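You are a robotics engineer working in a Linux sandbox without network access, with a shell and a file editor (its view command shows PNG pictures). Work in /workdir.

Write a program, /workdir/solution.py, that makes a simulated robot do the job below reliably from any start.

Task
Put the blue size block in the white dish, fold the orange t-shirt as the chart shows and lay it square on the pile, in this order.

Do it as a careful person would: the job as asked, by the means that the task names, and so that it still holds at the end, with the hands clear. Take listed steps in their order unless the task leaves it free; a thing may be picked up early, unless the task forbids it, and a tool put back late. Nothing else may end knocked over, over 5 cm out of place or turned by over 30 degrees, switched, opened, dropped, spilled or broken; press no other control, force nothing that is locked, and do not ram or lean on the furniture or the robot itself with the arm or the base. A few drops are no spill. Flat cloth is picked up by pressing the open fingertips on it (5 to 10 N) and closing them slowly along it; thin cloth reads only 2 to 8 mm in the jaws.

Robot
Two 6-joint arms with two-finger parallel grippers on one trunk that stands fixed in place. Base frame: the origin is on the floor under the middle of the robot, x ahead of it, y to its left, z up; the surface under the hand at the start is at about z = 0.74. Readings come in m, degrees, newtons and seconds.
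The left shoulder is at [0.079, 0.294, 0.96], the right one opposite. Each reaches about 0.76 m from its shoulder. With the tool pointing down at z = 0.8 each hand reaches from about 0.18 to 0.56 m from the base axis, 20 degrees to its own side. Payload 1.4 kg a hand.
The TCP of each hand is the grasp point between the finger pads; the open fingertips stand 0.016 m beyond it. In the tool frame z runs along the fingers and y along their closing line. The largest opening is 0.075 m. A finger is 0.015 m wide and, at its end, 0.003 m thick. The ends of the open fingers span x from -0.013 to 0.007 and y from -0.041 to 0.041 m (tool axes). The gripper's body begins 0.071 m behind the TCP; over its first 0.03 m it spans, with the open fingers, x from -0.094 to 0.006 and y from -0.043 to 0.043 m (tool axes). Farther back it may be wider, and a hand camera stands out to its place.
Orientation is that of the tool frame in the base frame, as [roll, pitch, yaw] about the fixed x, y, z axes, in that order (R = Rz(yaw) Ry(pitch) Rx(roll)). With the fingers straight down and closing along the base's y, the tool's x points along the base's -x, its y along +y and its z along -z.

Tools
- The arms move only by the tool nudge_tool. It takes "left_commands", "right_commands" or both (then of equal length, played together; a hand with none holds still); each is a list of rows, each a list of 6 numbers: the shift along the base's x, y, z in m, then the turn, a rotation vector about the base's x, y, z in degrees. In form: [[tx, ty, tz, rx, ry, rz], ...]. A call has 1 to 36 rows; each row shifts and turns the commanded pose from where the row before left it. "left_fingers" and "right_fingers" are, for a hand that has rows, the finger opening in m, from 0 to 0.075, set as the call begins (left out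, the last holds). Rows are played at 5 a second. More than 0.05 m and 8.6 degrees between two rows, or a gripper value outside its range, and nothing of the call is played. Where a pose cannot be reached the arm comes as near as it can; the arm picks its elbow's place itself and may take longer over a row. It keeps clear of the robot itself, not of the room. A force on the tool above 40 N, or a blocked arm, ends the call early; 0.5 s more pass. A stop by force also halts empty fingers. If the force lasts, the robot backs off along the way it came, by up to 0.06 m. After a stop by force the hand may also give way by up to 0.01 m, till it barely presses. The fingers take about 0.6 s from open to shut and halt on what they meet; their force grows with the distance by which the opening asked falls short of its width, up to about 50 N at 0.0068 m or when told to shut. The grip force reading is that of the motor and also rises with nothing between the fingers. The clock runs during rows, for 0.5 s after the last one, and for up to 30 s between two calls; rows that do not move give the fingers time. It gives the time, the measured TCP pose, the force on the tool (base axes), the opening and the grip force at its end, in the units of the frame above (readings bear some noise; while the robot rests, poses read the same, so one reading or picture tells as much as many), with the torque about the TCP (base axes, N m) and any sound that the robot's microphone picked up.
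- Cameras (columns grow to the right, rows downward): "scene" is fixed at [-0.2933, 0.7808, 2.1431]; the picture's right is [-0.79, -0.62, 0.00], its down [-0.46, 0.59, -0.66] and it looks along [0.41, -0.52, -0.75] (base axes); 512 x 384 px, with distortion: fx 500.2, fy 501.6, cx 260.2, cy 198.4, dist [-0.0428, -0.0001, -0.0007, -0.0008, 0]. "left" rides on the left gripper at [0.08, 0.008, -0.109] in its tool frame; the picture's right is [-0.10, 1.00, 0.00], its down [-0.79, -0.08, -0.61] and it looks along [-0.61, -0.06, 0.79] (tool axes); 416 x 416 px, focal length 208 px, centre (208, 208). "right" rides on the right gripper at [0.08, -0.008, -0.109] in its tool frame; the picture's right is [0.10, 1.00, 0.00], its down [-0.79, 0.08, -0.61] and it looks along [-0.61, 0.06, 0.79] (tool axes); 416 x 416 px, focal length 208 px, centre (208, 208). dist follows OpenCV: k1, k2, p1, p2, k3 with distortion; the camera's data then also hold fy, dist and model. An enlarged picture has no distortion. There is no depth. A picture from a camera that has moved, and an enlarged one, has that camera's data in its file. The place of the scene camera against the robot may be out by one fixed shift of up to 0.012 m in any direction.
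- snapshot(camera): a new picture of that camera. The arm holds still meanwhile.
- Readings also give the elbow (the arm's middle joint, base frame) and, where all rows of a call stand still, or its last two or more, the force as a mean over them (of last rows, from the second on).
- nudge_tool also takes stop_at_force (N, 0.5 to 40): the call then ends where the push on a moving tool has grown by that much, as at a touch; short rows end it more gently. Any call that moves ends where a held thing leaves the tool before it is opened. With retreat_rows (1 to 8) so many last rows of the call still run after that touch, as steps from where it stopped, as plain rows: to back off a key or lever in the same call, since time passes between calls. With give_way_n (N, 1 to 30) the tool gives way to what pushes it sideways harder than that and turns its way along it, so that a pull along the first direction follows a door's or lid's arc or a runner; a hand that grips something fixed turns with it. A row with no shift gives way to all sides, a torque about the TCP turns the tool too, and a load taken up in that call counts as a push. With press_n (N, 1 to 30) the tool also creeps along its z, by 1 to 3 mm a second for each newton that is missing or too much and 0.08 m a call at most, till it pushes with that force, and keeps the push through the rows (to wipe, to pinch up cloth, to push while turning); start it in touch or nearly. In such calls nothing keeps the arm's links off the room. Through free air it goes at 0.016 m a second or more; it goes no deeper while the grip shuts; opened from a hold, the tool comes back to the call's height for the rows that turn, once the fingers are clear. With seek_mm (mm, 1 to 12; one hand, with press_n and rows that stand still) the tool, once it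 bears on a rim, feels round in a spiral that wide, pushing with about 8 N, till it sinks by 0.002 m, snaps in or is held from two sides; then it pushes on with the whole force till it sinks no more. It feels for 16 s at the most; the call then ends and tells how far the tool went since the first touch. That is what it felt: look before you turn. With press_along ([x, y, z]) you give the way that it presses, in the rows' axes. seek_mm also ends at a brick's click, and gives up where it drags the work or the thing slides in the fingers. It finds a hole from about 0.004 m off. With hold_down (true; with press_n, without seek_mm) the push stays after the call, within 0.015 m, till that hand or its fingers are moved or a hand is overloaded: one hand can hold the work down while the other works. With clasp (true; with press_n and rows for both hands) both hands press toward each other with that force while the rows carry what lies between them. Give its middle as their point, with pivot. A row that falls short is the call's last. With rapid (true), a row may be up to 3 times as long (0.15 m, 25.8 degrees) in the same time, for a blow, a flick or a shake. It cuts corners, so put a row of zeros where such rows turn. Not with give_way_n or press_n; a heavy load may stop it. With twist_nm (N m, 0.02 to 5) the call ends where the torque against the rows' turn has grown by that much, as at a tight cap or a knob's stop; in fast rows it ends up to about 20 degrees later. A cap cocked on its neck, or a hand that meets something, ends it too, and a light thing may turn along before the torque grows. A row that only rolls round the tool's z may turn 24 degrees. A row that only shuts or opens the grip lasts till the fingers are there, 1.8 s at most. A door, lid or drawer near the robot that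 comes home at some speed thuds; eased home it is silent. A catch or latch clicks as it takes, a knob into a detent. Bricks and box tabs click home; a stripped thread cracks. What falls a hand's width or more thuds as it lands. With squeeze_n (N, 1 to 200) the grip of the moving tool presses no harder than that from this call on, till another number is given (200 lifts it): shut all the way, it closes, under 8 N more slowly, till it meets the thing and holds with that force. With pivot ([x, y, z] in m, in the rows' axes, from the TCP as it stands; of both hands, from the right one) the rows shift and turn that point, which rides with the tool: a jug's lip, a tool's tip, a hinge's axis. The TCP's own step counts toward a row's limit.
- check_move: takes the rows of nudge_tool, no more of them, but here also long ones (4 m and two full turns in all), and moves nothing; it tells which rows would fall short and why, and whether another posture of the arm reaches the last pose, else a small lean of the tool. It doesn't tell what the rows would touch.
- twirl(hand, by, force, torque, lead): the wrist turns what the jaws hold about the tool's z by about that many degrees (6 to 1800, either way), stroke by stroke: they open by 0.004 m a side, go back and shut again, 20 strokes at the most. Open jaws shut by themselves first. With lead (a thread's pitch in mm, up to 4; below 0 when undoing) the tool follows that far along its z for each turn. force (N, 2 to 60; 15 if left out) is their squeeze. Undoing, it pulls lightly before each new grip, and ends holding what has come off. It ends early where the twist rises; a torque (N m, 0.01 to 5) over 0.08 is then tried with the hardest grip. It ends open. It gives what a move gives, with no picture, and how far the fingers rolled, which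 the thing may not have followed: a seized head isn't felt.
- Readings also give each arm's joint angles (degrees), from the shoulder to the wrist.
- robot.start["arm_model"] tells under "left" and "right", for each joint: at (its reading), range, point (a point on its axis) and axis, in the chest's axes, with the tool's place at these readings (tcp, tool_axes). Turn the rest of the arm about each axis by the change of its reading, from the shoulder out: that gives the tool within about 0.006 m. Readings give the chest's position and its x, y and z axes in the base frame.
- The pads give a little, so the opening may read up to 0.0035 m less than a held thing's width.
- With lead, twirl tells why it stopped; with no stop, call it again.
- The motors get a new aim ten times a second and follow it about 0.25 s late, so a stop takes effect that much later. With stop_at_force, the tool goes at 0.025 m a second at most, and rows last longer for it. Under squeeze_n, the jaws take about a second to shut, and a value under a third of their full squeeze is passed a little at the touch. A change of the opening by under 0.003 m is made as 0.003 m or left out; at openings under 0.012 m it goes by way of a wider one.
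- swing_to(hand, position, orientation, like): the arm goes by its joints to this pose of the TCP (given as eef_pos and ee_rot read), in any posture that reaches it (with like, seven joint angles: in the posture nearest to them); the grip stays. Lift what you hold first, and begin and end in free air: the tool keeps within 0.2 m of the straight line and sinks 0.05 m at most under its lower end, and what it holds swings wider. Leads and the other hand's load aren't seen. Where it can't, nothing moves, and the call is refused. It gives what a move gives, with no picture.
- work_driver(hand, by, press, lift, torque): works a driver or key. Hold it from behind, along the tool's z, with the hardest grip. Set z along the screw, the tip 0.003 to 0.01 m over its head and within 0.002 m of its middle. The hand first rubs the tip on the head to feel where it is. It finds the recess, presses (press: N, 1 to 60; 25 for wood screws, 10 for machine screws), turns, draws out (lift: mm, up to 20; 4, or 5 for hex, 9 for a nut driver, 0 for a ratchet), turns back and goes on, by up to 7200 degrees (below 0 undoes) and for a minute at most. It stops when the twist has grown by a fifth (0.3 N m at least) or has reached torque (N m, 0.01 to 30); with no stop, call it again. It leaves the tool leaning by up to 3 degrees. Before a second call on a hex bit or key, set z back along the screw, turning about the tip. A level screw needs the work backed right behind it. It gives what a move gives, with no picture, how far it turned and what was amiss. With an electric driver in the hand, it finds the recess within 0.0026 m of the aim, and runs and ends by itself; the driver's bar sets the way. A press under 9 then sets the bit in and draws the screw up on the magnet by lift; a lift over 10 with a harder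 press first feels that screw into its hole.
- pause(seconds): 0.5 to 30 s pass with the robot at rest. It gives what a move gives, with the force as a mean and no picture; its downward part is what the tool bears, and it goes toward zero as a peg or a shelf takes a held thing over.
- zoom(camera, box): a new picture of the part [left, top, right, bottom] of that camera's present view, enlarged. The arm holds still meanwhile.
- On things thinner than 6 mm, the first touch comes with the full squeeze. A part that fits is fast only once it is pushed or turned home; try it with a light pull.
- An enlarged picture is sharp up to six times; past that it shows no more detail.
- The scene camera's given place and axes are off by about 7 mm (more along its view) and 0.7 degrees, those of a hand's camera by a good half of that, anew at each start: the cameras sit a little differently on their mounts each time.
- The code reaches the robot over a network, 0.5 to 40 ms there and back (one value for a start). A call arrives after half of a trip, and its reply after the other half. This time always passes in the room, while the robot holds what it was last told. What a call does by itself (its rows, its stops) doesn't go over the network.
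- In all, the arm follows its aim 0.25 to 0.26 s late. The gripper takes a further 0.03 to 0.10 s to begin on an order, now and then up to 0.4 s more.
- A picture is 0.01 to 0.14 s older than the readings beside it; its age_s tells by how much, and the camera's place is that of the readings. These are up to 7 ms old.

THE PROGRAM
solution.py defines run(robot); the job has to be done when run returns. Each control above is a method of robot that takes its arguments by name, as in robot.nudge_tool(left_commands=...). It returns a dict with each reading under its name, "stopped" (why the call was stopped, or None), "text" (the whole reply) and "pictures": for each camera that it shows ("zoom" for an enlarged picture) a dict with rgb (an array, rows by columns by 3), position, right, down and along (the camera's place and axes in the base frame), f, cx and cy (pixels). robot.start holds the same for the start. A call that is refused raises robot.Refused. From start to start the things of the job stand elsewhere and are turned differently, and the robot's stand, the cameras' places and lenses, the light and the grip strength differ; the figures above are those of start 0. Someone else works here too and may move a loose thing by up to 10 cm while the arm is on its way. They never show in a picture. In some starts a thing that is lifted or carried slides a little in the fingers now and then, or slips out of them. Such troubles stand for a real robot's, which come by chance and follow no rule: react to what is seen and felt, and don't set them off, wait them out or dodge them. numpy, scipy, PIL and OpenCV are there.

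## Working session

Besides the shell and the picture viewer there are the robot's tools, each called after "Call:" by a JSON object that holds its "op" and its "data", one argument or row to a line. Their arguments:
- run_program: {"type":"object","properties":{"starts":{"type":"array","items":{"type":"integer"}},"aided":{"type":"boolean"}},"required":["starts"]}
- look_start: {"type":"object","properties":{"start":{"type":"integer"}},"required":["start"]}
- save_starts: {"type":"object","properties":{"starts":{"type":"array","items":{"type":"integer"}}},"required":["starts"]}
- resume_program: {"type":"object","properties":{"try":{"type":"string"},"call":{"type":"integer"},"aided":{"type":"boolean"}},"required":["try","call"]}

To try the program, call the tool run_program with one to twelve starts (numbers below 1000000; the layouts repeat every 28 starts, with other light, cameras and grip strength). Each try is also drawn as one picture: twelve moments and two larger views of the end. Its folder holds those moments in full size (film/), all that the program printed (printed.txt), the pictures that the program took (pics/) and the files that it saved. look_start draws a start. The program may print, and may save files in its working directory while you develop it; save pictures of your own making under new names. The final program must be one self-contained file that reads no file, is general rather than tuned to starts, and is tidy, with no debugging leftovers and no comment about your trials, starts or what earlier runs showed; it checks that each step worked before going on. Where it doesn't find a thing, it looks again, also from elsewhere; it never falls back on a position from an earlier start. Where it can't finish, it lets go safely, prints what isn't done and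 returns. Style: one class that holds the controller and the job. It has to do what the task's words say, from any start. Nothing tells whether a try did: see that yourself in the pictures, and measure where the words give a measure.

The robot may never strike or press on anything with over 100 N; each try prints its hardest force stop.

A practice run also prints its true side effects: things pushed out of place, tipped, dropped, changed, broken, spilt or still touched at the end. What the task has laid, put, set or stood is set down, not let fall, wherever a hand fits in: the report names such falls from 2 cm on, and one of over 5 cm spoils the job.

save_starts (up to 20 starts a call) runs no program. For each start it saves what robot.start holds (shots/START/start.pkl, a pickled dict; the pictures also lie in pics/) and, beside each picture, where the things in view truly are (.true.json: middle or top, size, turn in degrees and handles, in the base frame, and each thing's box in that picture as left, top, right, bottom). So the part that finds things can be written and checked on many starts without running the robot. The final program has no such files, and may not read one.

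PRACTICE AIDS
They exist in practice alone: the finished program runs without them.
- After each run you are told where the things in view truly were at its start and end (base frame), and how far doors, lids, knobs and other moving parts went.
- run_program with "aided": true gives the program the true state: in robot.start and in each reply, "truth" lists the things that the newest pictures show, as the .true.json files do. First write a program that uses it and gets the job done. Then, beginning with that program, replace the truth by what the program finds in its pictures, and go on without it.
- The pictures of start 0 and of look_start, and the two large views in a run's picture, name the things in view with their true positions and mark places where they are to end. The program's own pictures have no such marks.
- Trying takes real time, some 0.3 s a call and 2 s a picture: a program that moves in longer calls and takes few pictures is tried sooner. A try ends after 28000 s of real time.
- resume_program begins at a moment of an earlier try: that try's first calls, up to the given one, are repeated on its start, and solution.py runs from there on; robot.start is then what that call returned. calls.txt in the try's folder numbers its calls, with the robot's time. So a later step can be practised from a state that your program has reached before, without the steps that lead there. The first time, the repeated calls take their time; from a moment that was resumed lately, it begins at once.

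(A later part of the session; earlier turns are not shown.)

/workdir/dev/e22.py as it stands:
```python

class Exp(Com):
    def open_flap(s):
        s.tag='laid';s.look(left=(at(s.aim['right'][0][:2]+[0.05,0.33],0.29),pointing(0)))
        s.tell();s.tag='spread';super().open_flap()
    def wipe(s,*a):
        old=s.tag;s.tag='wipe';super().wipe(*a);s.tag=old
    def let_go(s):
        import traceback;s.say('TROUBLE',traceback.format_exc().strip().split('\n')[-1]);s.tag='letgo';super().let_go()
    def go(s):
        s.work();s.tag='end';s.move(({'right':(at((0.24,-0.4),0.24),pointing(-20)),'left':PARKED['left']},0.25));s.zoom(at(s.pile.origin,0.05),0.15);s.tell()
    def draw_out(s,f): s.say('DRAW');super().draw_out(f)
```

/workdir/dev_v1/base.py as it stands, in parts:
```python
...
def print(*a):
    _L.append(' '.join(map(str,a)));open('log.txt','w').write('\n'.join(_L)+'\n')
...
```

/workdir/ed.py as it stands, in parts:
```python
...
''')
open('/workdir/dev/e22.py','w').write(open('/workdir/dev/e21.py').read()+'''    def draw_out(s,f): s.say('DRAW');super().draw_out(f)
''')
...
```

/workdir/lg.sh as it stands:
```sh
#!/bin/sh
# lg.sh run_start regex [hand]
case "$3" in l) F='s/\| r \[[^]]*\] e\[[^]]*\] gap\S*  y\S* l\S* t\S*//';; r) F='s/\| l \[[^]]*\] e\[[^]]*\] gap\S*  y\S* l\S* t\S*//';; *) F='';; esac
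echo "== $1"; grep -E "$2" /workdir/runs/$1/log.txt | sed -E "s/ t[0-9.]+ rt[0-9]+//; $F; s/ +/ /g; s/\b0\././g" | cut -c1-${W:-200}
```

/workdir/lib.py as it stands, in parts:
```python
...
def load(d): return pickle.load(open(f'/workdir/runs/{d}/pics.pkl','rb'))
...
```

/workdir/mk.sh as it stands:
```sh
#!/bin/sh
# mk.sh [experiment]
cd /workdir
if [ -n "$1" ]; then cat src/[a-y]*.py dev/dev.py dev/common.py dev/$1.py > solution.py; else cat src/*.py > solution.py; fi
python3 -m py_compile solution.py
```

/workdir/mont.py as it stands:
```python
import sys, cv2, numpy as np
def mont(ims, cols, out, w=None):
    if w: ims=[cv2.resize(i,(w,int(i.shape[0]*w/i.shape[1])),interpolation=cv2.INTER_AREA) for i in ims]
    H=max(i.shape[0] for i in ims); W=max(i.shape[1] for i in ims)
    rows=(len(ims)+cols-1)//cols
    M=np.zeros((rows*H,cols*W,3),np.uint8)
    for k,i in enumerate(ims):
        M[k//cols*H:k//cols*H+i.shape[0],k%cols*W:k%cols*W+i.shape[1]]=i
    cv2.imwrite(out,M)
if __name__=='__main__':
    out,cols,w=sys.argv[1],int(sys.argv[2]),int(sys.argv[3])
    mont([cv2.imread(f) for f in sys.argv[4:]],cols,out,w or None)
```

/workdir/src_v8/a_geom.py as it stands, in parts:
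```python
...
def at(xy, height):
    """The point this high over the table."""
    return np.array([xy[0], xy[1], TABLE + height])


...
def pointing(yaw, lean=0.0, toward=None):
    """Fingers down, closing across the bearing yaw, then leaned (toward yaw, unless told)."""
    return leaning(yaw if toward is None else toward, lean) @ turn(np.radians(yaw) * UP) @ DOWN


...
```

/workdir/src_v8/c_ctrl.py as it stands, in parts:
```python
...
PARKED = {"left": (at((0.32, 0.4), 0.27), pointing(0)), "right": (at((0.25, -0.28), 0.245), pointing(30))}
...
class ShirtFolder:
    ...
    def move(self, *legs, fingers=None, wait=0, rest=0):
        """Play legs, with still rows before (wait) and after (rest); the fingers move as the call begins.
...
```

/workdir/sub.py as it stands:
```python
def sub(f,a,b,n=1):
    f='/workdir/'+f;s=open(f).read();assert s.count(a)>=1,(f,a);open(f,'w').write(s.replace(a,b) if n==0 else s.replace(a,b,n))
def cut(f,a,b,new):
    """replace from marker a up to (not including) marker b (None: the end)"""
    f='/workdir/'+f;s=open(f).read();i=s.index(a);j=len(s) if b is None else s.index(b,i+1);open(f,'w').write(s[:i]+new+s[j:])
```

```bash
cd /workdir && python3 - <<'E'
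from lib import *
for d in ('039_start121','039_start119','033_start74','039_start118'):
    ST=pickle.load(open(f'runs/{d}/states.pkl','rb'));last=None
    print(d)
    for n in sorted(ST):
        t=ST[n]['truth'].get('yellow cloth')
        if t is None: continue
        c=np.array(t['own_corners']+[t['centre']])
        if last is None or np.abs(c-last).max()>0.0015: print('  ',n,ST[n]['state']['tag'],c.round(3).tolist());last=c
E
W=170 ./lg.sh 039_start121 "^#(5[2-9]|6[0-6]) "; ls runs/039_start121/film
```

```text
039_start121
   8 survey [[0.558, 0.697, 0.743], [0.541, 0.656, 0.743], [0.386, 0.563, 0.743], [0.402, 0.702, 0.743], [0.478, 0.619, 0.757]]
   63 lay_out [[0.557, 0.7, 0.743], [0.542, 0.656, 0.743], [0.424, 0.522, 0.743], [0.382, 0.679, 0.743], [0.486, 0.609, 0.755]]
   80 smooth [[0.557, 0.701, 0.743], [0.542, 0.656, 0.743], [0.425, 0.51, 0.743], [0.376, 0.669, 0.743], [0.486, 0.606, 0.755]]
039_start119
   7 survey [[0.558, 0.697, 0.743], [0.541, 0.656, 0.743], [0.386, 0.563, 0.743], [0.402, 0.702, 0.743], [0.478, 0.619, 0.757]]
   65 laid [[0.558, 0.697, 0.743], [0.542, 0.656, 0.743], [0.42, 0.529, 0.743], [0.387, 0.686, 0.743], [0.484, 0.61, 0.756]]
   77 smooth [[0.558, 0.697, 0.743], [0.542, 0.656, 0.743], [0.421, 0.517, 0.743], [0.378, 0.673, 0.743], [0.484, 0.606, 0.756]]
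033_start74
   10 survey [[0.607, 0.797, 0.743], [0.591, 0.756, 0.743], [0.436, 0.663, 0.743], [0.452, 0.802, 0.743], [0.527, 0.719, 0.757]]
   73 lay_out [[0.608, 0.798, 0.743], [0.592, 0.756, 0.743], [0.456, 0.624, 0.743], [0.436, 0.788, 0.743], [0.532, 0.71, 0.756]]
   74 spread [[0.608, 0.798, 0.743], [0.592, 0.756, 0.743], [0.457, 0.623, 0.743], [0.435, 0.786, 0.743], [0.532, 0.71, 0.756]]
   88 smooth [[0.608, 0.798, 0.743], [0.592, 0.756, 0.743], [0.458, 0.612, 0.743], [0.426, 0.774, 0.743], [0.532, 0.707, 0.755]]
   114 flat [[0.608, 0.798, 0.743], [0.592, 0.756, 0.743], [0.454, 0.617, 0.743], [0.426, 0.775, 0.743], [0.531, 0.707, 0.755]]
   128 one [[0.608, 0.798, 0.743], [0.592, 0.756, 0.743], [0.455, 0.615, 0.743], [0.426, 0.775, 0.743], [0.531, 0.707, 0.755]]
039_start118
   23 survey [[0.557, 0.797, 0.743], [0.541, 0.756, 0.743], [0.386, 0.663, 0.743], [0.402, 0.802, 0.743], [0.477, 0.719, 0.757]]
== 039_start121
#52 shake | l [ .381 -.077 1.321] e[ 2 3 -13] gap2.7 y14 l49 t-72 | r [ .248 -.279 .985] e[-2 1 0] gap75.0 y30 l0 t-0 
#53 shake | l [.375 .575 .926] e[-5 -5 1] gap2.6 y0 l-0 t-1 | r [ .248 -.279 .985] e[-2 1 0] gap75.0 y30 l0 t-0 
#54 tip | l [.376 .574 .926] e[-5 -5 1] gap2.6 y0 l-0 t-1 | r [.321 .097 .904] e[-3 -4 2] gap75.0 y77 l26 t0 
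#55 tip | l [.376 .574 .926] e[-5 -6 1] gap2.6 y0 l-0 t-1 | r [.321 .097 .904] e[-3 -4 2] gap75.0 y77 l26 t0 
#57 tip | l [.376 .574 .926] e[-5 -5 1] gap2.6 y0 l-0 t-1 | r [.307 .111 .904] e[ 1 -1 2] gap75.0 y38 l26 t0 
#59 shake | l [.376 .574 .926] e[-5 -5 1] gap2.6 y0 l-0 t-1 | r [.288 .132 .743] e[ 1 1 11] gap48.0 y78 l1 t-0 
#60 shake | l [.376 .574 .926] e[-5 -5 1] gap2.6 y0 l-0 t-1 | r [.29 .134 .744] e[2 3 9] gap3.0 y78 l1 t-1 
#61 lay_out | l [.296 .648 1.138] e[ -3 -11 -2] gap2.6 y16 l27 t20 | r [.281 .122 1.138] e[ 1 7 -2] gap3.0 y51 l41 t9 
#62 lay_out | l [.246 .739 1.068] e[ 0 -7 -6] gap2.6 y13 l15 t24 | r [.226 .227 1.076] e[-3 2 1] gap3.0 y49 l41 t19 
#63 lay_out | l [.713 .465 .762] e[-4 3 3] gap2.5 y-26 l34 t26 | r [.368 .079 .763] e[-1 4 3] gap3.0 y50 l1 t1 
#64 lay_out | l [.716 .465 .877] e[-1 2 -3] gap75.0 y-27 l38 t30 | r [.37 .079 .764] e[1 3 4] gap3.0 y50 l1 t0 
#65 laid | l [.417 .403 1.033] e[-2 -2 3] gap75.0 y-1 l9 t4 | r [.37 .079 .764] e[1 3 4] gap3.0 y50 l1 t0 
00_0s.png
01_32s.png
02_51s.png
03_73s.png
04_98s.png
05_125s.png
06_147s.png
07_186s.png
08_232s.png
09_275s.png
10_308s.png
11_330s.png
```

```bash
cd /workdir; cat src/a_geom.py src/b_see.py
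```

```text
"""Put the size block in the dish, fold the t-shirt as the chart shows and lay it on the pile."""
import cv2
import numpy as np
from scipy import ndimage
from scipy.optimize import least_squares, minimize
from scipy.spatial.transform import Rotation

HANDS = ("left", "right")
SIDE = {"left": 1, "right": -1}
UP = np.array([0.0, 0.0, 1.0])
TABLE = 0.74                    # height of the table top
TIP = 0.016                     # how far the fingertips stand beyond the TCP
WIDE = 0.075                    # largest opening of the fingers
ROW_SHIFT, ROW_TURN = 0.049, 8.4
ROOM = 0.012                    # kept between an arm and what it must not touch
NEAREST = 0.21                  # the least x at which fingers on the table keep clear of the trunk
APART = 0.024                   # kept between the two arms

# ---------------------------------------------------------------- the arms

UPPER_ARM, FOREARM, ELBOW_BEND = 0.264, 0.2522, np.radians(13.76)
SHOULDER_OUT, WRIST, HAND, HAND_OFFSET = 0.02, 0.074, 0.1664, 0.0438
JOINT_RANGE = np.radians([[-148, 173], [-88, 118], [2, 175], [-88, 88], [2, 178], [-118, 118]])
HOME = np.radians([0, 25, 90, 65, 90, 0])       # the posture in which the TCP reads true
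# The left arm's bulk as balls: the link (in the order of links()), the centre on it and the radius in mm.
BALLS = np.array([(0, 0, 30, -5, 16), (0, 0, -30, -5, 16), (0, -32, 25, -42, 20), (0, -32, -25, -42, 20),
                  (0, -12, 25, -80, 22), (0, -12, -25, -80, 22), (0, -76, 38, -76, 24), (0, -76, -38, -76, 24),
                  (0, -44, 0, -125, 32), (0, 30, 4, -128, 12), (0, 58, 5, -124, 12), (0, 85, 7, -120, 18),
                  (1, 0, 0, 7, 38), (1, -68, -9, 9, 27), (2, -61, 0, 59, 35), (2, 0, -6, 18, 46),
                  (3, -2, -7, -22, 47), (3, 4, 0, -67, 30), (3, -14, -3, -118, 28), (3, -12, 0, -170, 30),
                  (3, -26, -46, -208, 34), (4, -3, -10, -4, 53), (4, 2, -5, -48, 46), (4, 0, 0, -121, 40),
                  (4, 0, 0, -180, 41)], float)
RADII = BALLS[:, 4] / 1000
FORE, WRISTS = slice(0, 17), slice(4, 17)       # the balls up to the forearm, with and without the fingers
# Boxes, each as its centre, yaw and half sizes.
TRUNK = [((0.0, 0.0, 0.0), 0, (0.169, 0.435, 0.881)), ((0.0, 0.0, 0.0), 0, (0.08, 0.4, 0.95))]
TABLE_TOP = ((0.5, 0.0, 0.0), 0, (1.0, 1.5, TABLE))
# How readily a tool gives way: in yaw, in the level of its fingertips, in its lean, and in place.
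FREELY = np.r_[np.radians([25, 25, 25]), 0.001, 0.001, 0.001]
LEVEL = np.r_[np.radians([15, 4, 25]), 0.001, 0.001, 0.001]
DOWN = np.diag([-1.0, 1.0, -1.0])
CAMERA = np.array([0.08, 0.0, -0.125])         # a hand camera's place from the fingertips, in the tool's axes
# The open gripper as the left hand's camera sees it; the right one is its mirror image.
GRIPPER_OUTLINE = np.array([(46, 288), (98, 230), (145, 176), (165, 178), (172, 270), (260, 266),
                            (254, 170), (274, 166), (312, 206), (367, 240), (400, 295), (352, 350),
                            (352, 385), (300, 416), (140, 416), (92, 350)])


def unit(v):
    v = np.asarray(v, float)
    return v / (np.linalg.norm(v, axis=-1, keepdims=True) + 1e-12)


def heading(degrees):
    """The level unit vector at this angle from the base's x."""
    return np.array([np.cos(np.radians(degrees)), np.sin(np.radians(degrees))])


def bearing(v):
    return float(np.degrees(np.arctan2(v[1], v[0])))


def wrap(degrees, period=360.0):
    return (degrees + period / 2) % period - period / 2


def at(xy, height):
    """The point this high over the table."""
    return np.array([xy[0], xy[1], TABLE + height])


def turn(vector):
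    return Rotation.from_rotvec(vector).as_matrix()


def leaning(toward, degrees):
    """The turn that swings downward fingers out toward a bearing."""
    x, y = heading(toward)
    return turn(np.multiply.outer(np.radians(degrees), [y, -x, 0.0]))


def pointing(yaw, lean=0.0, toward=None):
    """Fingers down, closing across the bearing yaw, then leaned (toward yaw, unless told)."""
    return leaning(yaw if toward is None else toward, lean) @ turn(np.radians(yaw) * UP) @ DOWN


def shoulder(hand):
    return np.array([0.06, 0.3 * SIDE[hand], 0.96])


def outward(hand, place):
    """The bearing from an arm's shoulder to a place."""
    return bearing(np.asarray(place)[:2] - shoulder(hand)[:2])


def links(hand, q):
    """The origins and axes of tool, outer wrist, inner wrist, forearm and upper arm, for one posture or a stack."""
    side = SIDE[hand]
    q = np.moveaxis(np.asarray(q)[..., None], -2, 0)
    out = np.cos(q[0]) * [1, 0, 0] - side * np.sin(q[0]) * [0, 1, 0]
    across = np.cos(q[0]) * [0, 1, 0] + side * np.sin(q[0]) * [1, 0, 0]

    def link(angle):
        return out * np.sin(angle) + UP * np.cos(angle)

    forearm, pitch = q[1] + q[2] - ELBOW_BEND, q[1] + q[2] + q[3]
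    swing, roll = side * (q[4] - np.pi / 2), -side * q[5]
    z = link(pitch) * np.cos(swing) + across * np.sin(swing)
    x0, y0 = link(pitch + np.pi / 2), across * np.cos(swing) - link(pitch) * np.sin(swing)
    x, y = x0 * np.cos(roll) + y0 * np.sin(roll), y0 * np.cos(roll) - x0 * np.sin(roll)
    elbow = shoulder(hand) + SHOULDER_OUT * out + UPPER_ARM * link(q[1])
    inner = elbow + FOREARM * link(forearm)
    outer = inner + WRIST * link(pitch)
    axes = [(x, y, z), (x0, y0, z)] + [(link(angle + np.pi / 2), across, link(angle)) for angle in (pitch, forearm, q[1])]
    return (np.stack([outer + HAND * z + HAND_OFFSET * x, outer, inner, inner, elbow], axis=-2),
            np.stack([np.stack(three, axis=-1) for three in axes], axis=-3))


def forward_kinematics(hand, q):
    origins, axes = links(hand, q)
    return origins[0], axes[0]


def ball_centres(hand, q):
    origins, axes = links(hand, q)
    link = BALLS[:, 0].astype(int)
    offsets = BALLS[:, 1:4] * [1, SIDE[hand], 1] / 1000
    return origins[..., link, :] + np.einsum("...kij,kj->...ki", axes[..., link, :, :], offsets)


def box_distance(points, centre, yaw, half):
    c, s = heading(yaw)
    beyond = np.abs((points - centre) @ [[c, -s, 0], [s, c, 0], [0, 0, 1]]) - half
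    return np.linalg.norm(np.maximum(beyond, 0), axis=-1) + np.minimum(beyond.max(-1), 0)


def inverse_kinematics(hand, place, axes):
    """Joint angles for a stack of tool poses, and how far the wrist is from the bounds of its reach."""
    side, x, z = SIDE[hand], axes[..., 0], axes[..., 2]
    wrist = place - HAND * z - HAND_OFFSET * x - shoulder(hand)
    azimuth = np.arctan2(wrist[..., 1], wrist[..., 0])
    c, s = np.cos(azimuth), np.sin(azimuth)
    pitch = np.arctan2(z[..., 0] * c + z[..., 1] * s, z[..., 2]) % (2 * np.pi)
    radius = np.hypot(wrist[..., 0], wrist[..., 1])
    out, up = radius - SHOULDER_OUT - WRIST * np.sin(pitch), wrist[..., 2] - WRIST * np.cos(pitch)
    span = np.hypot(out, up)
    elbow = np.arccos(np.clip((span ** 2 - UPPER_ARM ** 2 - FOREARM ** 2) / (2 * UPPER_ARM * FOREARM), -1, 1))
    lift = np.arctan2(out, up) - np.arctan2(FOREARM * np.sin(elbow), UPPER_ARM + FOREARM * np.cos(elbow))
    x0 = np.stack([np.cos(pitch) * c, np.cos(pitch) * s, -np.sin(pitch)], axis=-1)
    roll = np.arctan2(-(x0 * axes[..., 1]).sum(-1), (x0 * x).sum(-1))
    swing = np.arcsin(np.clip(z[..., 1] * c - z[..., 0] * s, -1, 1))
    q = np.stack([-side * azimuth, lift, elbow + ELBOW_BEND, pitch - lift - elbow - ELBOW_BEND,
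                  np.pi / 2 + side * swing, -side * roll], axis=-1)
    return q, np.stack([UPPER_ARM + FOREARM - span, span - 0.09, radius - 0.06], axis=-1)


# ---------------------------------------------------------------- the cameras

def camera_axes(picture):
    return np.array([picture["right"], picture["down"], picture["along"]], float)


def project(picture, points):
    """Where points of the base frame show in a hand camera's picture."""
    seen = (np.asarray(points, float) - picture["position"]) @ camera_axes(picture).T
    depth = np.maximum(seen[..., 2:], 1e-3)
    return picture["f"] * seen[..., :2] / depth + [picture["cx"] - 0.5, picture["cy"] - 0.5]


def sight_lines(picture, pixels):
    """The directions, in the camera's own axes, in which it sees these pixels."""
    flat = (np.asarray(pixels, float) - [picture["cx"] - 0.5, picture["cy"] - 0.5]) / picture["f"]
    return unit(np.concatenate([flat, np.ones_like(flat[..., :1])], axis=-1))


def unproject(picture, pixels, height):
    """The places (x, y), this high over the table, that show at these pixels."""
    rays = sight_lines(picture, pixels) @ camera_axes(picture)
    origin = np.asarray(picture["position"], float)
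    return (origin + rays * (TABLE + height - origin[2]) / np.minimum(rays[..., 2:], -1e-3))[..., :2]


def free_view(picture):
    """The part of a hand camera's picture that is hidden neither by its gripper nor by the other arm."""
    mask = np.ones((416, 416), np.uint8)
    cv2.fillPoly(mask, [GRIPPER_OUTLINE.astype(np.int32)], 0)
    mask = mask[:, ::SIDE[picture["hand"]]].copy()
    for centre, radius in zip(picture.get("other_arm", []), RADII + 0.008):
        depth = (centre - picture["position"]) @ picture["along"]
        if depth > 1.5 * radius:
            spread = picture["f"] * radius * np.linalg.norm(centre - picture["position"]) / depth ** 2
            cv2.circle(mask, project(picture, centre).astype(int).tolist(), int(spread), 0, -1)
    return mask


class Grid:
    """A plan of part of the table: rows run toward the robot, columns toward its right."""

    def __init__(self, x, y, step):
        self.corner, self.step = np.array([x[1], y[1]]), step
        self.shape = (round((x[1] - x[0]) / step), round((y[1] - y[0]) / step))
        self.places = self.corner - step * np.moveaxis(np.indices(self.shape), 0, -1)

    def place(self, pixels):
        return self.corner - self.step * np.asarray(pixels, float)[..., ::-1]

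    def pixel(self, places):
        return ((self.corner - np.asarray(places, float)[..., :2]) / self.step)[..., ::-1]

    def warp(self, picture, image, height):
        """An image in the picture's own pixels, as it lies on a level plane this high over the table."""
        points = np.concatenate([self.places, np.full(self.shape + (1,), TABLE + height)], axis=-1)
        return cv2.remap(image, project(picture, points).astype(np.float32), None, cv2.INTER_LINEAR)

    def fill(self, outline):
        mask = np.zeros(self.shape, np.uint8)
        cv2.fillPoly(mask, [np.round(self.pixel(outline) * 16).astype(np.int32)], 1, shift=4)
        return mask > 0

    def read(self, image, places):
        pixels = self.pixel(places)
        return ndimage.map_coordinates(image, [pixels[..., 1], pixels[..., 0]], order=1, mode="nearest")

    def outline(self, mask):
        contours = cv2.findContours(mask.astype(np.uint8), cv2.RETR_EXTERNAL, cv2.CHAIN_APPROX_NONE)[0]
        return self.place(max(contours, key=cv2.contourArea)[:, 0])


def landmarks(picture):
    """Distinct spots of a picture, described as seen from above: pixels, rough places, descriptors."""
    grid = Grid((0.1, 1.05), (-0.5, 0.8), 0.0016)
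    grey = np.log(grid.warp(picture, picture["rgb"], 0.01).astype(np.float32).mean(2) + 12)
    grey = np.clip((grey - cv2.blur(grey, (61, 61))) * 130 + 128, 0, 255).astype(np.uint8)
    free = cv2.erode(grid.warp(picture, free_view(picture), 0.01), np.ones((13, 13), np.uint8))
    sift = cv2.SIFT_create(1200, contrastThreshold=0.02)
    spots = list({spot.pt: spot for spot in sift.detect(grey, free)}.values())
    if len(spots) < 3:
        return np.zeros((0, 2)), np.zeros((0, 2)), np.zeros((0, 128))
    for spot in spots:
        spot.angle = 0
    spots, looks = sift.compute(grey, spots)
    places = grid.place([spot.pt for spot in spots])
    pixels = project(picture, np.c_[places, np.full(len(places), TABLE + 0.01)])
    return pixels, places, np.sqrt(looks / (looks.sum(1, keepdims=True) + 1e-9))


def pair_landmarks(first, second):
    """The indices of the landmarks that two pictures have in common."""
    if min(len(first[0]), len(second[0])) < 3:
        return np.zeros(0, int), np.zeros(0, int)
    alike = first[2] @ second[2].T
    alike[np.linalg.norm(first[1][:, None] - second[1][None], axis=2) > 0.2] = 0
    best = alike.argmax(1)
    runner_up, winner = np.sqrt(2 - 2 * np.minimum(np.sort(alike, 1)[:, -2:], 1)).T
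    sure = (winner < 0.75 * runner_up) & (winner < 0.45) & (alike.argmax(0)[best] == np.arange(len(best)))
    return np.nonzero(sure)[0], best[sure]


# ---------------------------------------------------------------- what the pictures show

def colours(picture):
    """The red, green and blue of a picture, without its camera's colour cast; over-exposed red is filled in."""
    rgb = cv2.GaussianBlur(picture["rgb"].astype(np.float32), (0, 0), 0.6) + 4
    red, green, blue = np.moveaxis(rgb, 2, 0)
    rgb[..., 0] = np.where((red > 248) & (green < 240), np.maximum(red, green ** 2 / blue), red)
    grey = (free_view(picture) > 0) & (rgb.min(2) > 0.6 * rgb.max(2)) & (rgb.max(2) > 70)
    if grey.sum() > 2000:
        rgb = rgb / np.median(rgb[grey] / rgb[grey].mean(1, keepdims=True), axis=0)
    return np.moveaxis(rgb, 2, 0)


def excess(first, second, full):
    return np.clip((first - second) / (first + second) / full, 0, 1).astype(np.float32)


def orangeness(picture):
    red, green, blue = colours(picture)
    return excess(red, np.maximum(green, blue), 0.24)


def blueness(picture):
    red, green, blue = colours(picture)
    return excess(blue, np.maximum(red, green) + 8, 0.24)


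def brightness(picture):
    return np.log(cv2.GaussianBlur(picture["rgb"].astype(np.float32).mean(2), (0, 0), 0.7) + 12)


def layers(pictures, grid, height, measure):
    """A measure of each picture, laid out on the grid at this height over the table; masked where it is hidden."""
    free = [255 * cv2.erode(free_view(picture), np.ones((7, 7), np.uint8), borderValue=0) for picture in pictures]
    return np.ma.array([grid.warp(picture, measure(picture), height) for picture in pictures],
                       mask=[grid.warp(picture, view, height) < 250 for picture, view in zip(pictures, free)])


def sharpness(pictures, grid, height):
    """How large each cell of the grid shows in each picture."""
    cameras = np.array([picture["position"] for picture in pictures])[:, None, None]
    above = cameras[..., 2] - TABLE - height
    return above / np.hypot(np.linalg.norm(grid.places - cameras[..., :2], axis=-1), above) ** 3


def plan_view(pictures, grid, height, measure=orangeness):
    """A measure laid out on the grid, each cell from the pictures that see it best; 0 where none does."""
    return np.ma.average(layers(pictures, grid, height, measure), 0, sharpness(pictures, grid, height) ** 4).filled(0)


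def rectangle(centre, yaw, length, width):
    along, across = heading(yaw) * length / 2, heading(yaw + 90) * width / 2
    return np.asarray(centre)[:2] + np.array([along + across, along - across, -along - across, -along + across])


def largest_patch(mask):
    labels, count = ndimage.label(mask)
    return labels == np.bincount(labels.ravel())[1:].argmax() + 1 if count else mask


class Frame:
    """Places on a garment: u across it, v from its lower end toward the collar, which lies at the bearing yaw."""

    def __init__(self, origin, yaw, height=0.0):
        self.origin, self.yaw, self.height = np.array(origin, float), float(yaw), height
        self.axes = np.array([heading(yaw - 90), heading(yaw)])

    def place(self, uv):
        return self.origin + np.asarray(uv, float) @ self.axes

    def uv(self, places):
        return (np.asarray(places, float)[..., :2] - self.origin) @ self.axes.T


# Half of the spread shirt: hem, armpit, cuff, shoulder, neck and collar.
HALF_PATTERN = np.array([(0.168, 0.0), (0.171, 0.28), (0.2, 0.257), (0.255, 0.34), (0.152, 0.437),
                         (0.066, 0.471), (0.056, 0.484), (0.03, 0.475)])
PATTERN = np.r_[HALF_PATTERN, HALF_PATTERN[::-1] * [-1, 1]]
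LENGTH = HALF_PATTERN[:, 1].max()


def signed_distance(grid, mask):
    """For each cell, how far it lies outside the mask."""
    return grid.step * (ndimage.distance_transform_edt(~mask) - ndimage.distance_transform_edt(mask))


def fit_pattern(outline, guess):
    """The frame of the spread shirt that has this outline; turned-over edges count little."""
    grid = Grid((-0.4, 0.4), (-0.15, 0.65), 0.002)
    outside = signed_distance(grid, grid.fill(PATTERN))

    def cost(x):
        miss = grid.read(outside, Frame(x[:2] / 100, x[2]).uv(outline)) / 0.005
        return np.where(miss > 0, np.hypot(miss, 1) - 1, 0.4 * np.log1p(miss ** 2)).mean()

    start = np.r_[guess.origin * 100, guess.yaw]
    x = minimize(cost, start, method="Nelder-Mead", options={"initial_simplex": start + 3 * np.eye(4, 3)}).x
    return Frame(x[:2] / 100, x[2])


def extent(values, others, levels):
    """The least and the greatest of the values, among the places whose other coordinate is at each of these levels."""
    near = np.abs(others - np.asarray(levels, float)[:, None]) < 0.003
    values = np.ma.array(np.broadcast_to(values, near.shape), mask=~near)
    return values.min(1).filled(0), values.max(1).filled(0)


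def fit_band(places, yaw):
    """The frame, width and length of a folded garment that covers these places, its collar near the bearing yaw."""
    frame = Frame(places.mean(0), yaw)
    for _ in range(3):
        u, v = frame.uv(places).T
        levels = np.linspace(v.min() + 0.03, v.max() - 0.05, 16)
        left, right = extent(u, v, levels)
        slope, middle = np.polyfit(levels, (left + right) / 2, 1)
        frame = Frame(frame.place([middle, 0]), frame.yaw - np.degrees(np.arctan(slope)))
    u, v = frame.uv(places).T
    end = np.median(extent(v, u, np.linspace(-0.06, 0.06, 9))[0])
    return Frame(frame.place([0, end]), frame.yaw), np.median(right - left), v.max() - end
```

```bash
cd /workdir && cat src/b_things.py src/z_run.py
```

```text
def mean_over(image, grid, outline):
    """For each cell, the image's mean over an outline that is given from that cell."""
    reach = grid.step * np.ceil(np.abs(outline).max() / grid.step + 1)
    kernel = Grid((-reach - grid.step, reach), (-reach - grid.step, reach), grid.step).fill(outline).astype(np.float32)
    return cv2.filter2D(image.astype(np.float32), -1, kernel / kernel.sum(), borderType=cv2.BORDER_CONSTANT)


def best_frame(grid, score, yaws):
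    """The frame in which a score, given for all cells at each yaw, is highest; and that score."""
    for _ in range(2):
        scores = np.array([score(yaw) for yaw in yaws])
        k, row, column = np.unravel_index(scores.argmax(), scores.shape)
        frame = Frame(grid.places[row, column], yaws[k])
        yaws = frame.yaw + np.arange(-4, 4.1)
    return frame, scores.max()


def around(place, reach, step=0.002):
    return Grid((place[0] - reach, place[0] + reach), (place[1] - reach, place[1] + reach), step)


WORK_PLACE = Grid((0.12, 0.85), (-0.5, 0.7), 0.002)
BLOCK = np.array([0.034, 0.06, 0.02])           # the size of each thing: ahead, across and up
DISH = np.array([0.082, 0.117, 0.02])
PILE = np.array([0.232, 0.196, 0.041])
CUFF = 0.095


def find_table_edge(pictures):
    """The x from which on the table is free, or None."""
    grid = Grid((0.05, 0.4), (-0.25, 0.4), 0.002)
    shades = layers(pictures, grid, 0, brightness)
    steps = np.ma.median(np.ma.median(np.abs(shades[:, 2:] - shades[:, :-2]), 0), 1).filled(0)
    return grid.places[1 + np.argmax(steps > 0.5 * steps.max()), 0, 0] if steps.max() > 0.06 else None


def find_pile(pictures, grid=WORK_PLACE):
    """The middle of the pile and the bearing of its collars, or None."""
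    coloured = layers(pictures, grid, 0.032, lambda picture: cv2.morphologyEx(
        orangeness(picture) + blueness(picture), cv2.MORPH_CLOSE, np.ones((5, 5))))
    solid = ndimage.binary_fill_holes(ndimage.binary_closing(coloured.min(0).filled(0) > 0.5, iterations=3))

    def score(yaw):
        inner, outer = (mean_over(solid, grid, rectangle((0, 0), yaw, *PILE[:2] + more)) for more in (-0.02, 0.02))
        return inner - 0.35 * outer

    pile, _ = best_frame(grid, score, np.arange(-48, 49, 6))
    if solid[grid.fill(rectangle(pile.origin, pile.yaw, *PILE[:2]))].mean() < 0.8:
        return None
    solid &= grid.fill(rectangle(pile.origin, pile.yaw, *PILE[:2] + 0.024))
    frame, _, length = fit_band(grid.places[solid], pile.yaw)
    return Frame(frame.place([0, PILE[0] / 2]), frame.yaw)


def lies_on(pile, place):
    return (np.abs(pile.uv(place)) < PILE[1::-1] / 2).all()


def bright_lines(pictures, grid, height, measure):
    """For each cell, from -1 to 1, how much a thin line there is brighter than what lies beside it."""
    shades = layers(pictures, grid, height, measure).filled(np.nan)
    lines = ndimage.gaussian_filter(shades, (0, 0.8, 0.8)) - ndimage.gaussian_filter(shades, (0, 2, 2), truncate=2.5)
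    return np.ma.average(np.ma.masked_invalid(np.tanh(lines / 0.04)), 0, sharpness(pictures, grid, height) ** 2).filled(0)


def find_dish(pictures):
    """The frame of the dish, or None. Its rim shows as a bright line on all sides, its near foot as a dark one."""
    def uncoloured(picture):
        coloured = ndimage.binary_dilation(blueness(picture) + orangeness(picture) > 0.6, iterations=3)
        return np.where(coloured, np.nan, brightness(picture))

    grid = Grid((0.32, 0.85), (-0.5, 0.25), 0.002)
    rim, foot = (bright_lines(pictures, grid, height, uncoloured) for height in (DISH[2], 0))

    def score(yaw):
        def side(k, beyond=0.0):
            return rectangle(heading(yaw + 90 * k) * (DISH[k % 2] / 2 + beyond), yaw + 90 * k, 0.002, DISH[1 - k % 2] - 0.008)

        sides = [mean_over(rim, grid, side(k)) for k in range(4)]
        floor = mean_over(np.abs(rim), grid, rectangle((0, 0), yaw, *DISH[:2] - 0.03))
        return np.min(sides, 0) + np.mean(sides, 0) * (1 - 1.5 * mean_over(foot, grid, side(2, 0.002))) - floor

    dish, sureness = best_frame(grid, score, np.arange(-90, 90, 6))
    return dish if sureness > 0.45 else None


def blue_patch(picture):
    """The pixels of the block's outline in a picture, or None where it isn't seen whole."""
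    free = cv2.erode(free_view(picture), np.ones((5, 5), np.uint8), borderValue=0)
    patch = largest_patch(cv2.morphologyEx((blueness(picture) > 0.5) * free, cv2.MORPH_CLOSE, np.ones((3, 3))) > 0)
    if patch.sum() < 60 or (ndimage.binary_dilation(patch, iterations=2) > free).any():
        return None
    return cv2.convexHull(np.argwhere(patch)[:, ::-1].astype(np.int32))[:, 0]


def find_block(pictures, pile):
    """The frame of the block, on the pile or on the table, or None."""
    sights = [(picture, patch) for picture in pictures for patch in [blue_patch(picture)] if patch is not None]
    if not sights:
        return None
    ways = heading(np.arange(0, 360, 22.5))

    def misses(x, support):
        corners = [at(xy, support + up) for xy in rectangle(x, x[2], *BLOCK[:2]) for up in (0, BLOCK[2])]
        return np.concatenate([(project(picture, corners) @ ways).max(0) - (patch @ ways).max(0) - 0.5
                               for picture, patch in sights])

    for support in (PILE[2], 0.002):
        middle = np.median([unproject(picture, patch.mean(0), support + 0.01) for picture, patch in sights], axis=0)
        fit = min((least_squares(misses, [*middle, yaw], args=[support], loss="cauchy", f_scale=2, x_scale=[1, 1, 2000])
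                   for yaw in (-60, 0, 60)), key=lambda fit: fit.cost)
        if lies_on(pile, fit.x[:2]):
            break
    return Frame(fit.x[:2], wrap(fit.x[2], 180), support) if np.median(np.abs(fit.fun)) < 4 else None


def orange_cells(pictures, pile, height):
    """The cells of the work place beside the pile in which orange cloth shows."""
    box = np.array([at(xy, up) for xy in rectangle(pile.origin, pile.yaw, *PILE[:2] + 0.03) for up in (0, PILE[2])])

    def beside_pile(picture):
        orange = orangeness(picture)
        if ((box - picture["position"]) @ picture["along"]).min() > 0.02:
            cv2.fillConvexPoly(orange, cv2.convexHull(project(picture, box).astype(np.int32)), 0)
        return orange

    cloth = (plan_view(pictures, WORK_PLACE, height, beside_pile) > 0.5) & ~WORK_PLACE.fill(box[::2])
    cloth[:, WORK_PLACE.places[0, :, 1] < pile.origin[1] - 0.1] = False
    return ndimage.binary_opening(cloth, cv2.getStructuringElement(cv2.MORPH_ELLIPSE, (7, 7)))


def find_cloth(pictures, pile, height=0.004):
    """The cells of the work place that the shirt covers."""
    return ndimage.binary_fill_holes(largest_patch(orange_cells(pictures, pile, height)))


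def area(cloth):
    return cloth.sum() * WORK_PLACE.step ** 2


def find_cuff(cloth):
    """The frame of a sleeve that sticks out of the heap, from the middle of its cuff inward, or None."""
    if not cloth.any():
        return None
    grid = around(WORK_PLACE.places[cloth].mean(0), 0.25)
    cloth = WORK_PLACE.read(cloth.astype(np.float32), grid.places)

    def score(yaw):
        def share(u, v, width, length):
            return mean_over(cloth, grid, rectangle(Frame((0, 0), yaw).place([u, v]), yaw, length, width))

        beside = share(-CUFF / 2 - 0.012, 0.02, 0.016, 0.04) + share(CUFF / 2 + 0.012, 0.02, 0.016, 0.04)
        return share(0, 0.02, CUFF - 0.006, 0.04) - share(0, -0.008, CUFF, 0.016) - beside / 2

    cuff, sureness = best_frame(grid, score, np.arange(-180, 180, 8))
    return cuff if sureness > 0.75 else None


def find_tip(cloth, toward):
    """The cloth's farthest place toward a bearing."""
    places = WORK_PLACE.places[cloth]
    return places[(places @ heading(toward)).argmax()]


def find_flap_corner(pictures, guess):
    """The frame of the hem corner that lies on top of the shirt near the guess: u along the hem, v along the side seam."""
    grid = around(guess.origin, 0.15, 0.0015)
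    dark = -bright_lines(pictures, grid, 0.012, brightness)
    unlikely = (np.linalg.norm(grid.places - guess.origin, axis=-1) / 0.07) ** 2

    def score(yaw):
        def line(u, v, width, length):
            return mean_over(dark, grid, rectangle(Frame((0, 0), yaw).place([u, v]), yaw, length, width))

        return line(0.003, 0.045, 0.003, 0.08) + line(0.04, 0.015, 0.07, 0.002) + line(0.04, 0, 0.07, 0.001) / 2 - unlikely

    return best_frame(grid, score, guess.yaw + np.arange(-8, 9, 4))[0]


def run(robot):
    ShirtFolder(robot).work()
```

```bash
cd /workdir && python3 - <<'E'
from sub import *
sub('dev/e22.py',"s.move(({'right':(at((0.24,-0.4),0.24),pointing(-20)),'left':PARKED['left']},0.25));","")
E
./mk.sh e22 && time python3 dry.py 7 18 5 0 2>&1 | cut -c1-200 | tail -n 40
```

```text
7 11 239 edge 0.17 hem 0.02
18 13 241 edge 0.27 hem 0.132
#27 t57.1 shake | l [0.41  0.692 0.925]  y-2 l12 t13 | r [ 0.25  -0.28   0.985]  y30 l-0 t0  CL n24 295/125/5/251
5 12 240 edge 0.157 hem 0.042
0 12 245 edge 0.157 hem 0.13
#26 t51.8 shake | l [0.38  0.03  1.335]  y11 l55 t-67 | r [ 0.25  -0.28   0.985]  y30 l0 t-0  CL n33 269/41/2/112
#42 t94.6 H1 | l [0.58  0.118 0.874]  y-40 l30 t6 | r [0.299 0.12  0.875]  y57 l24 t6  CL n11 15/29/22/56
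real	0m48.055s
user	0m45.977s
sys	0m2.140s
```

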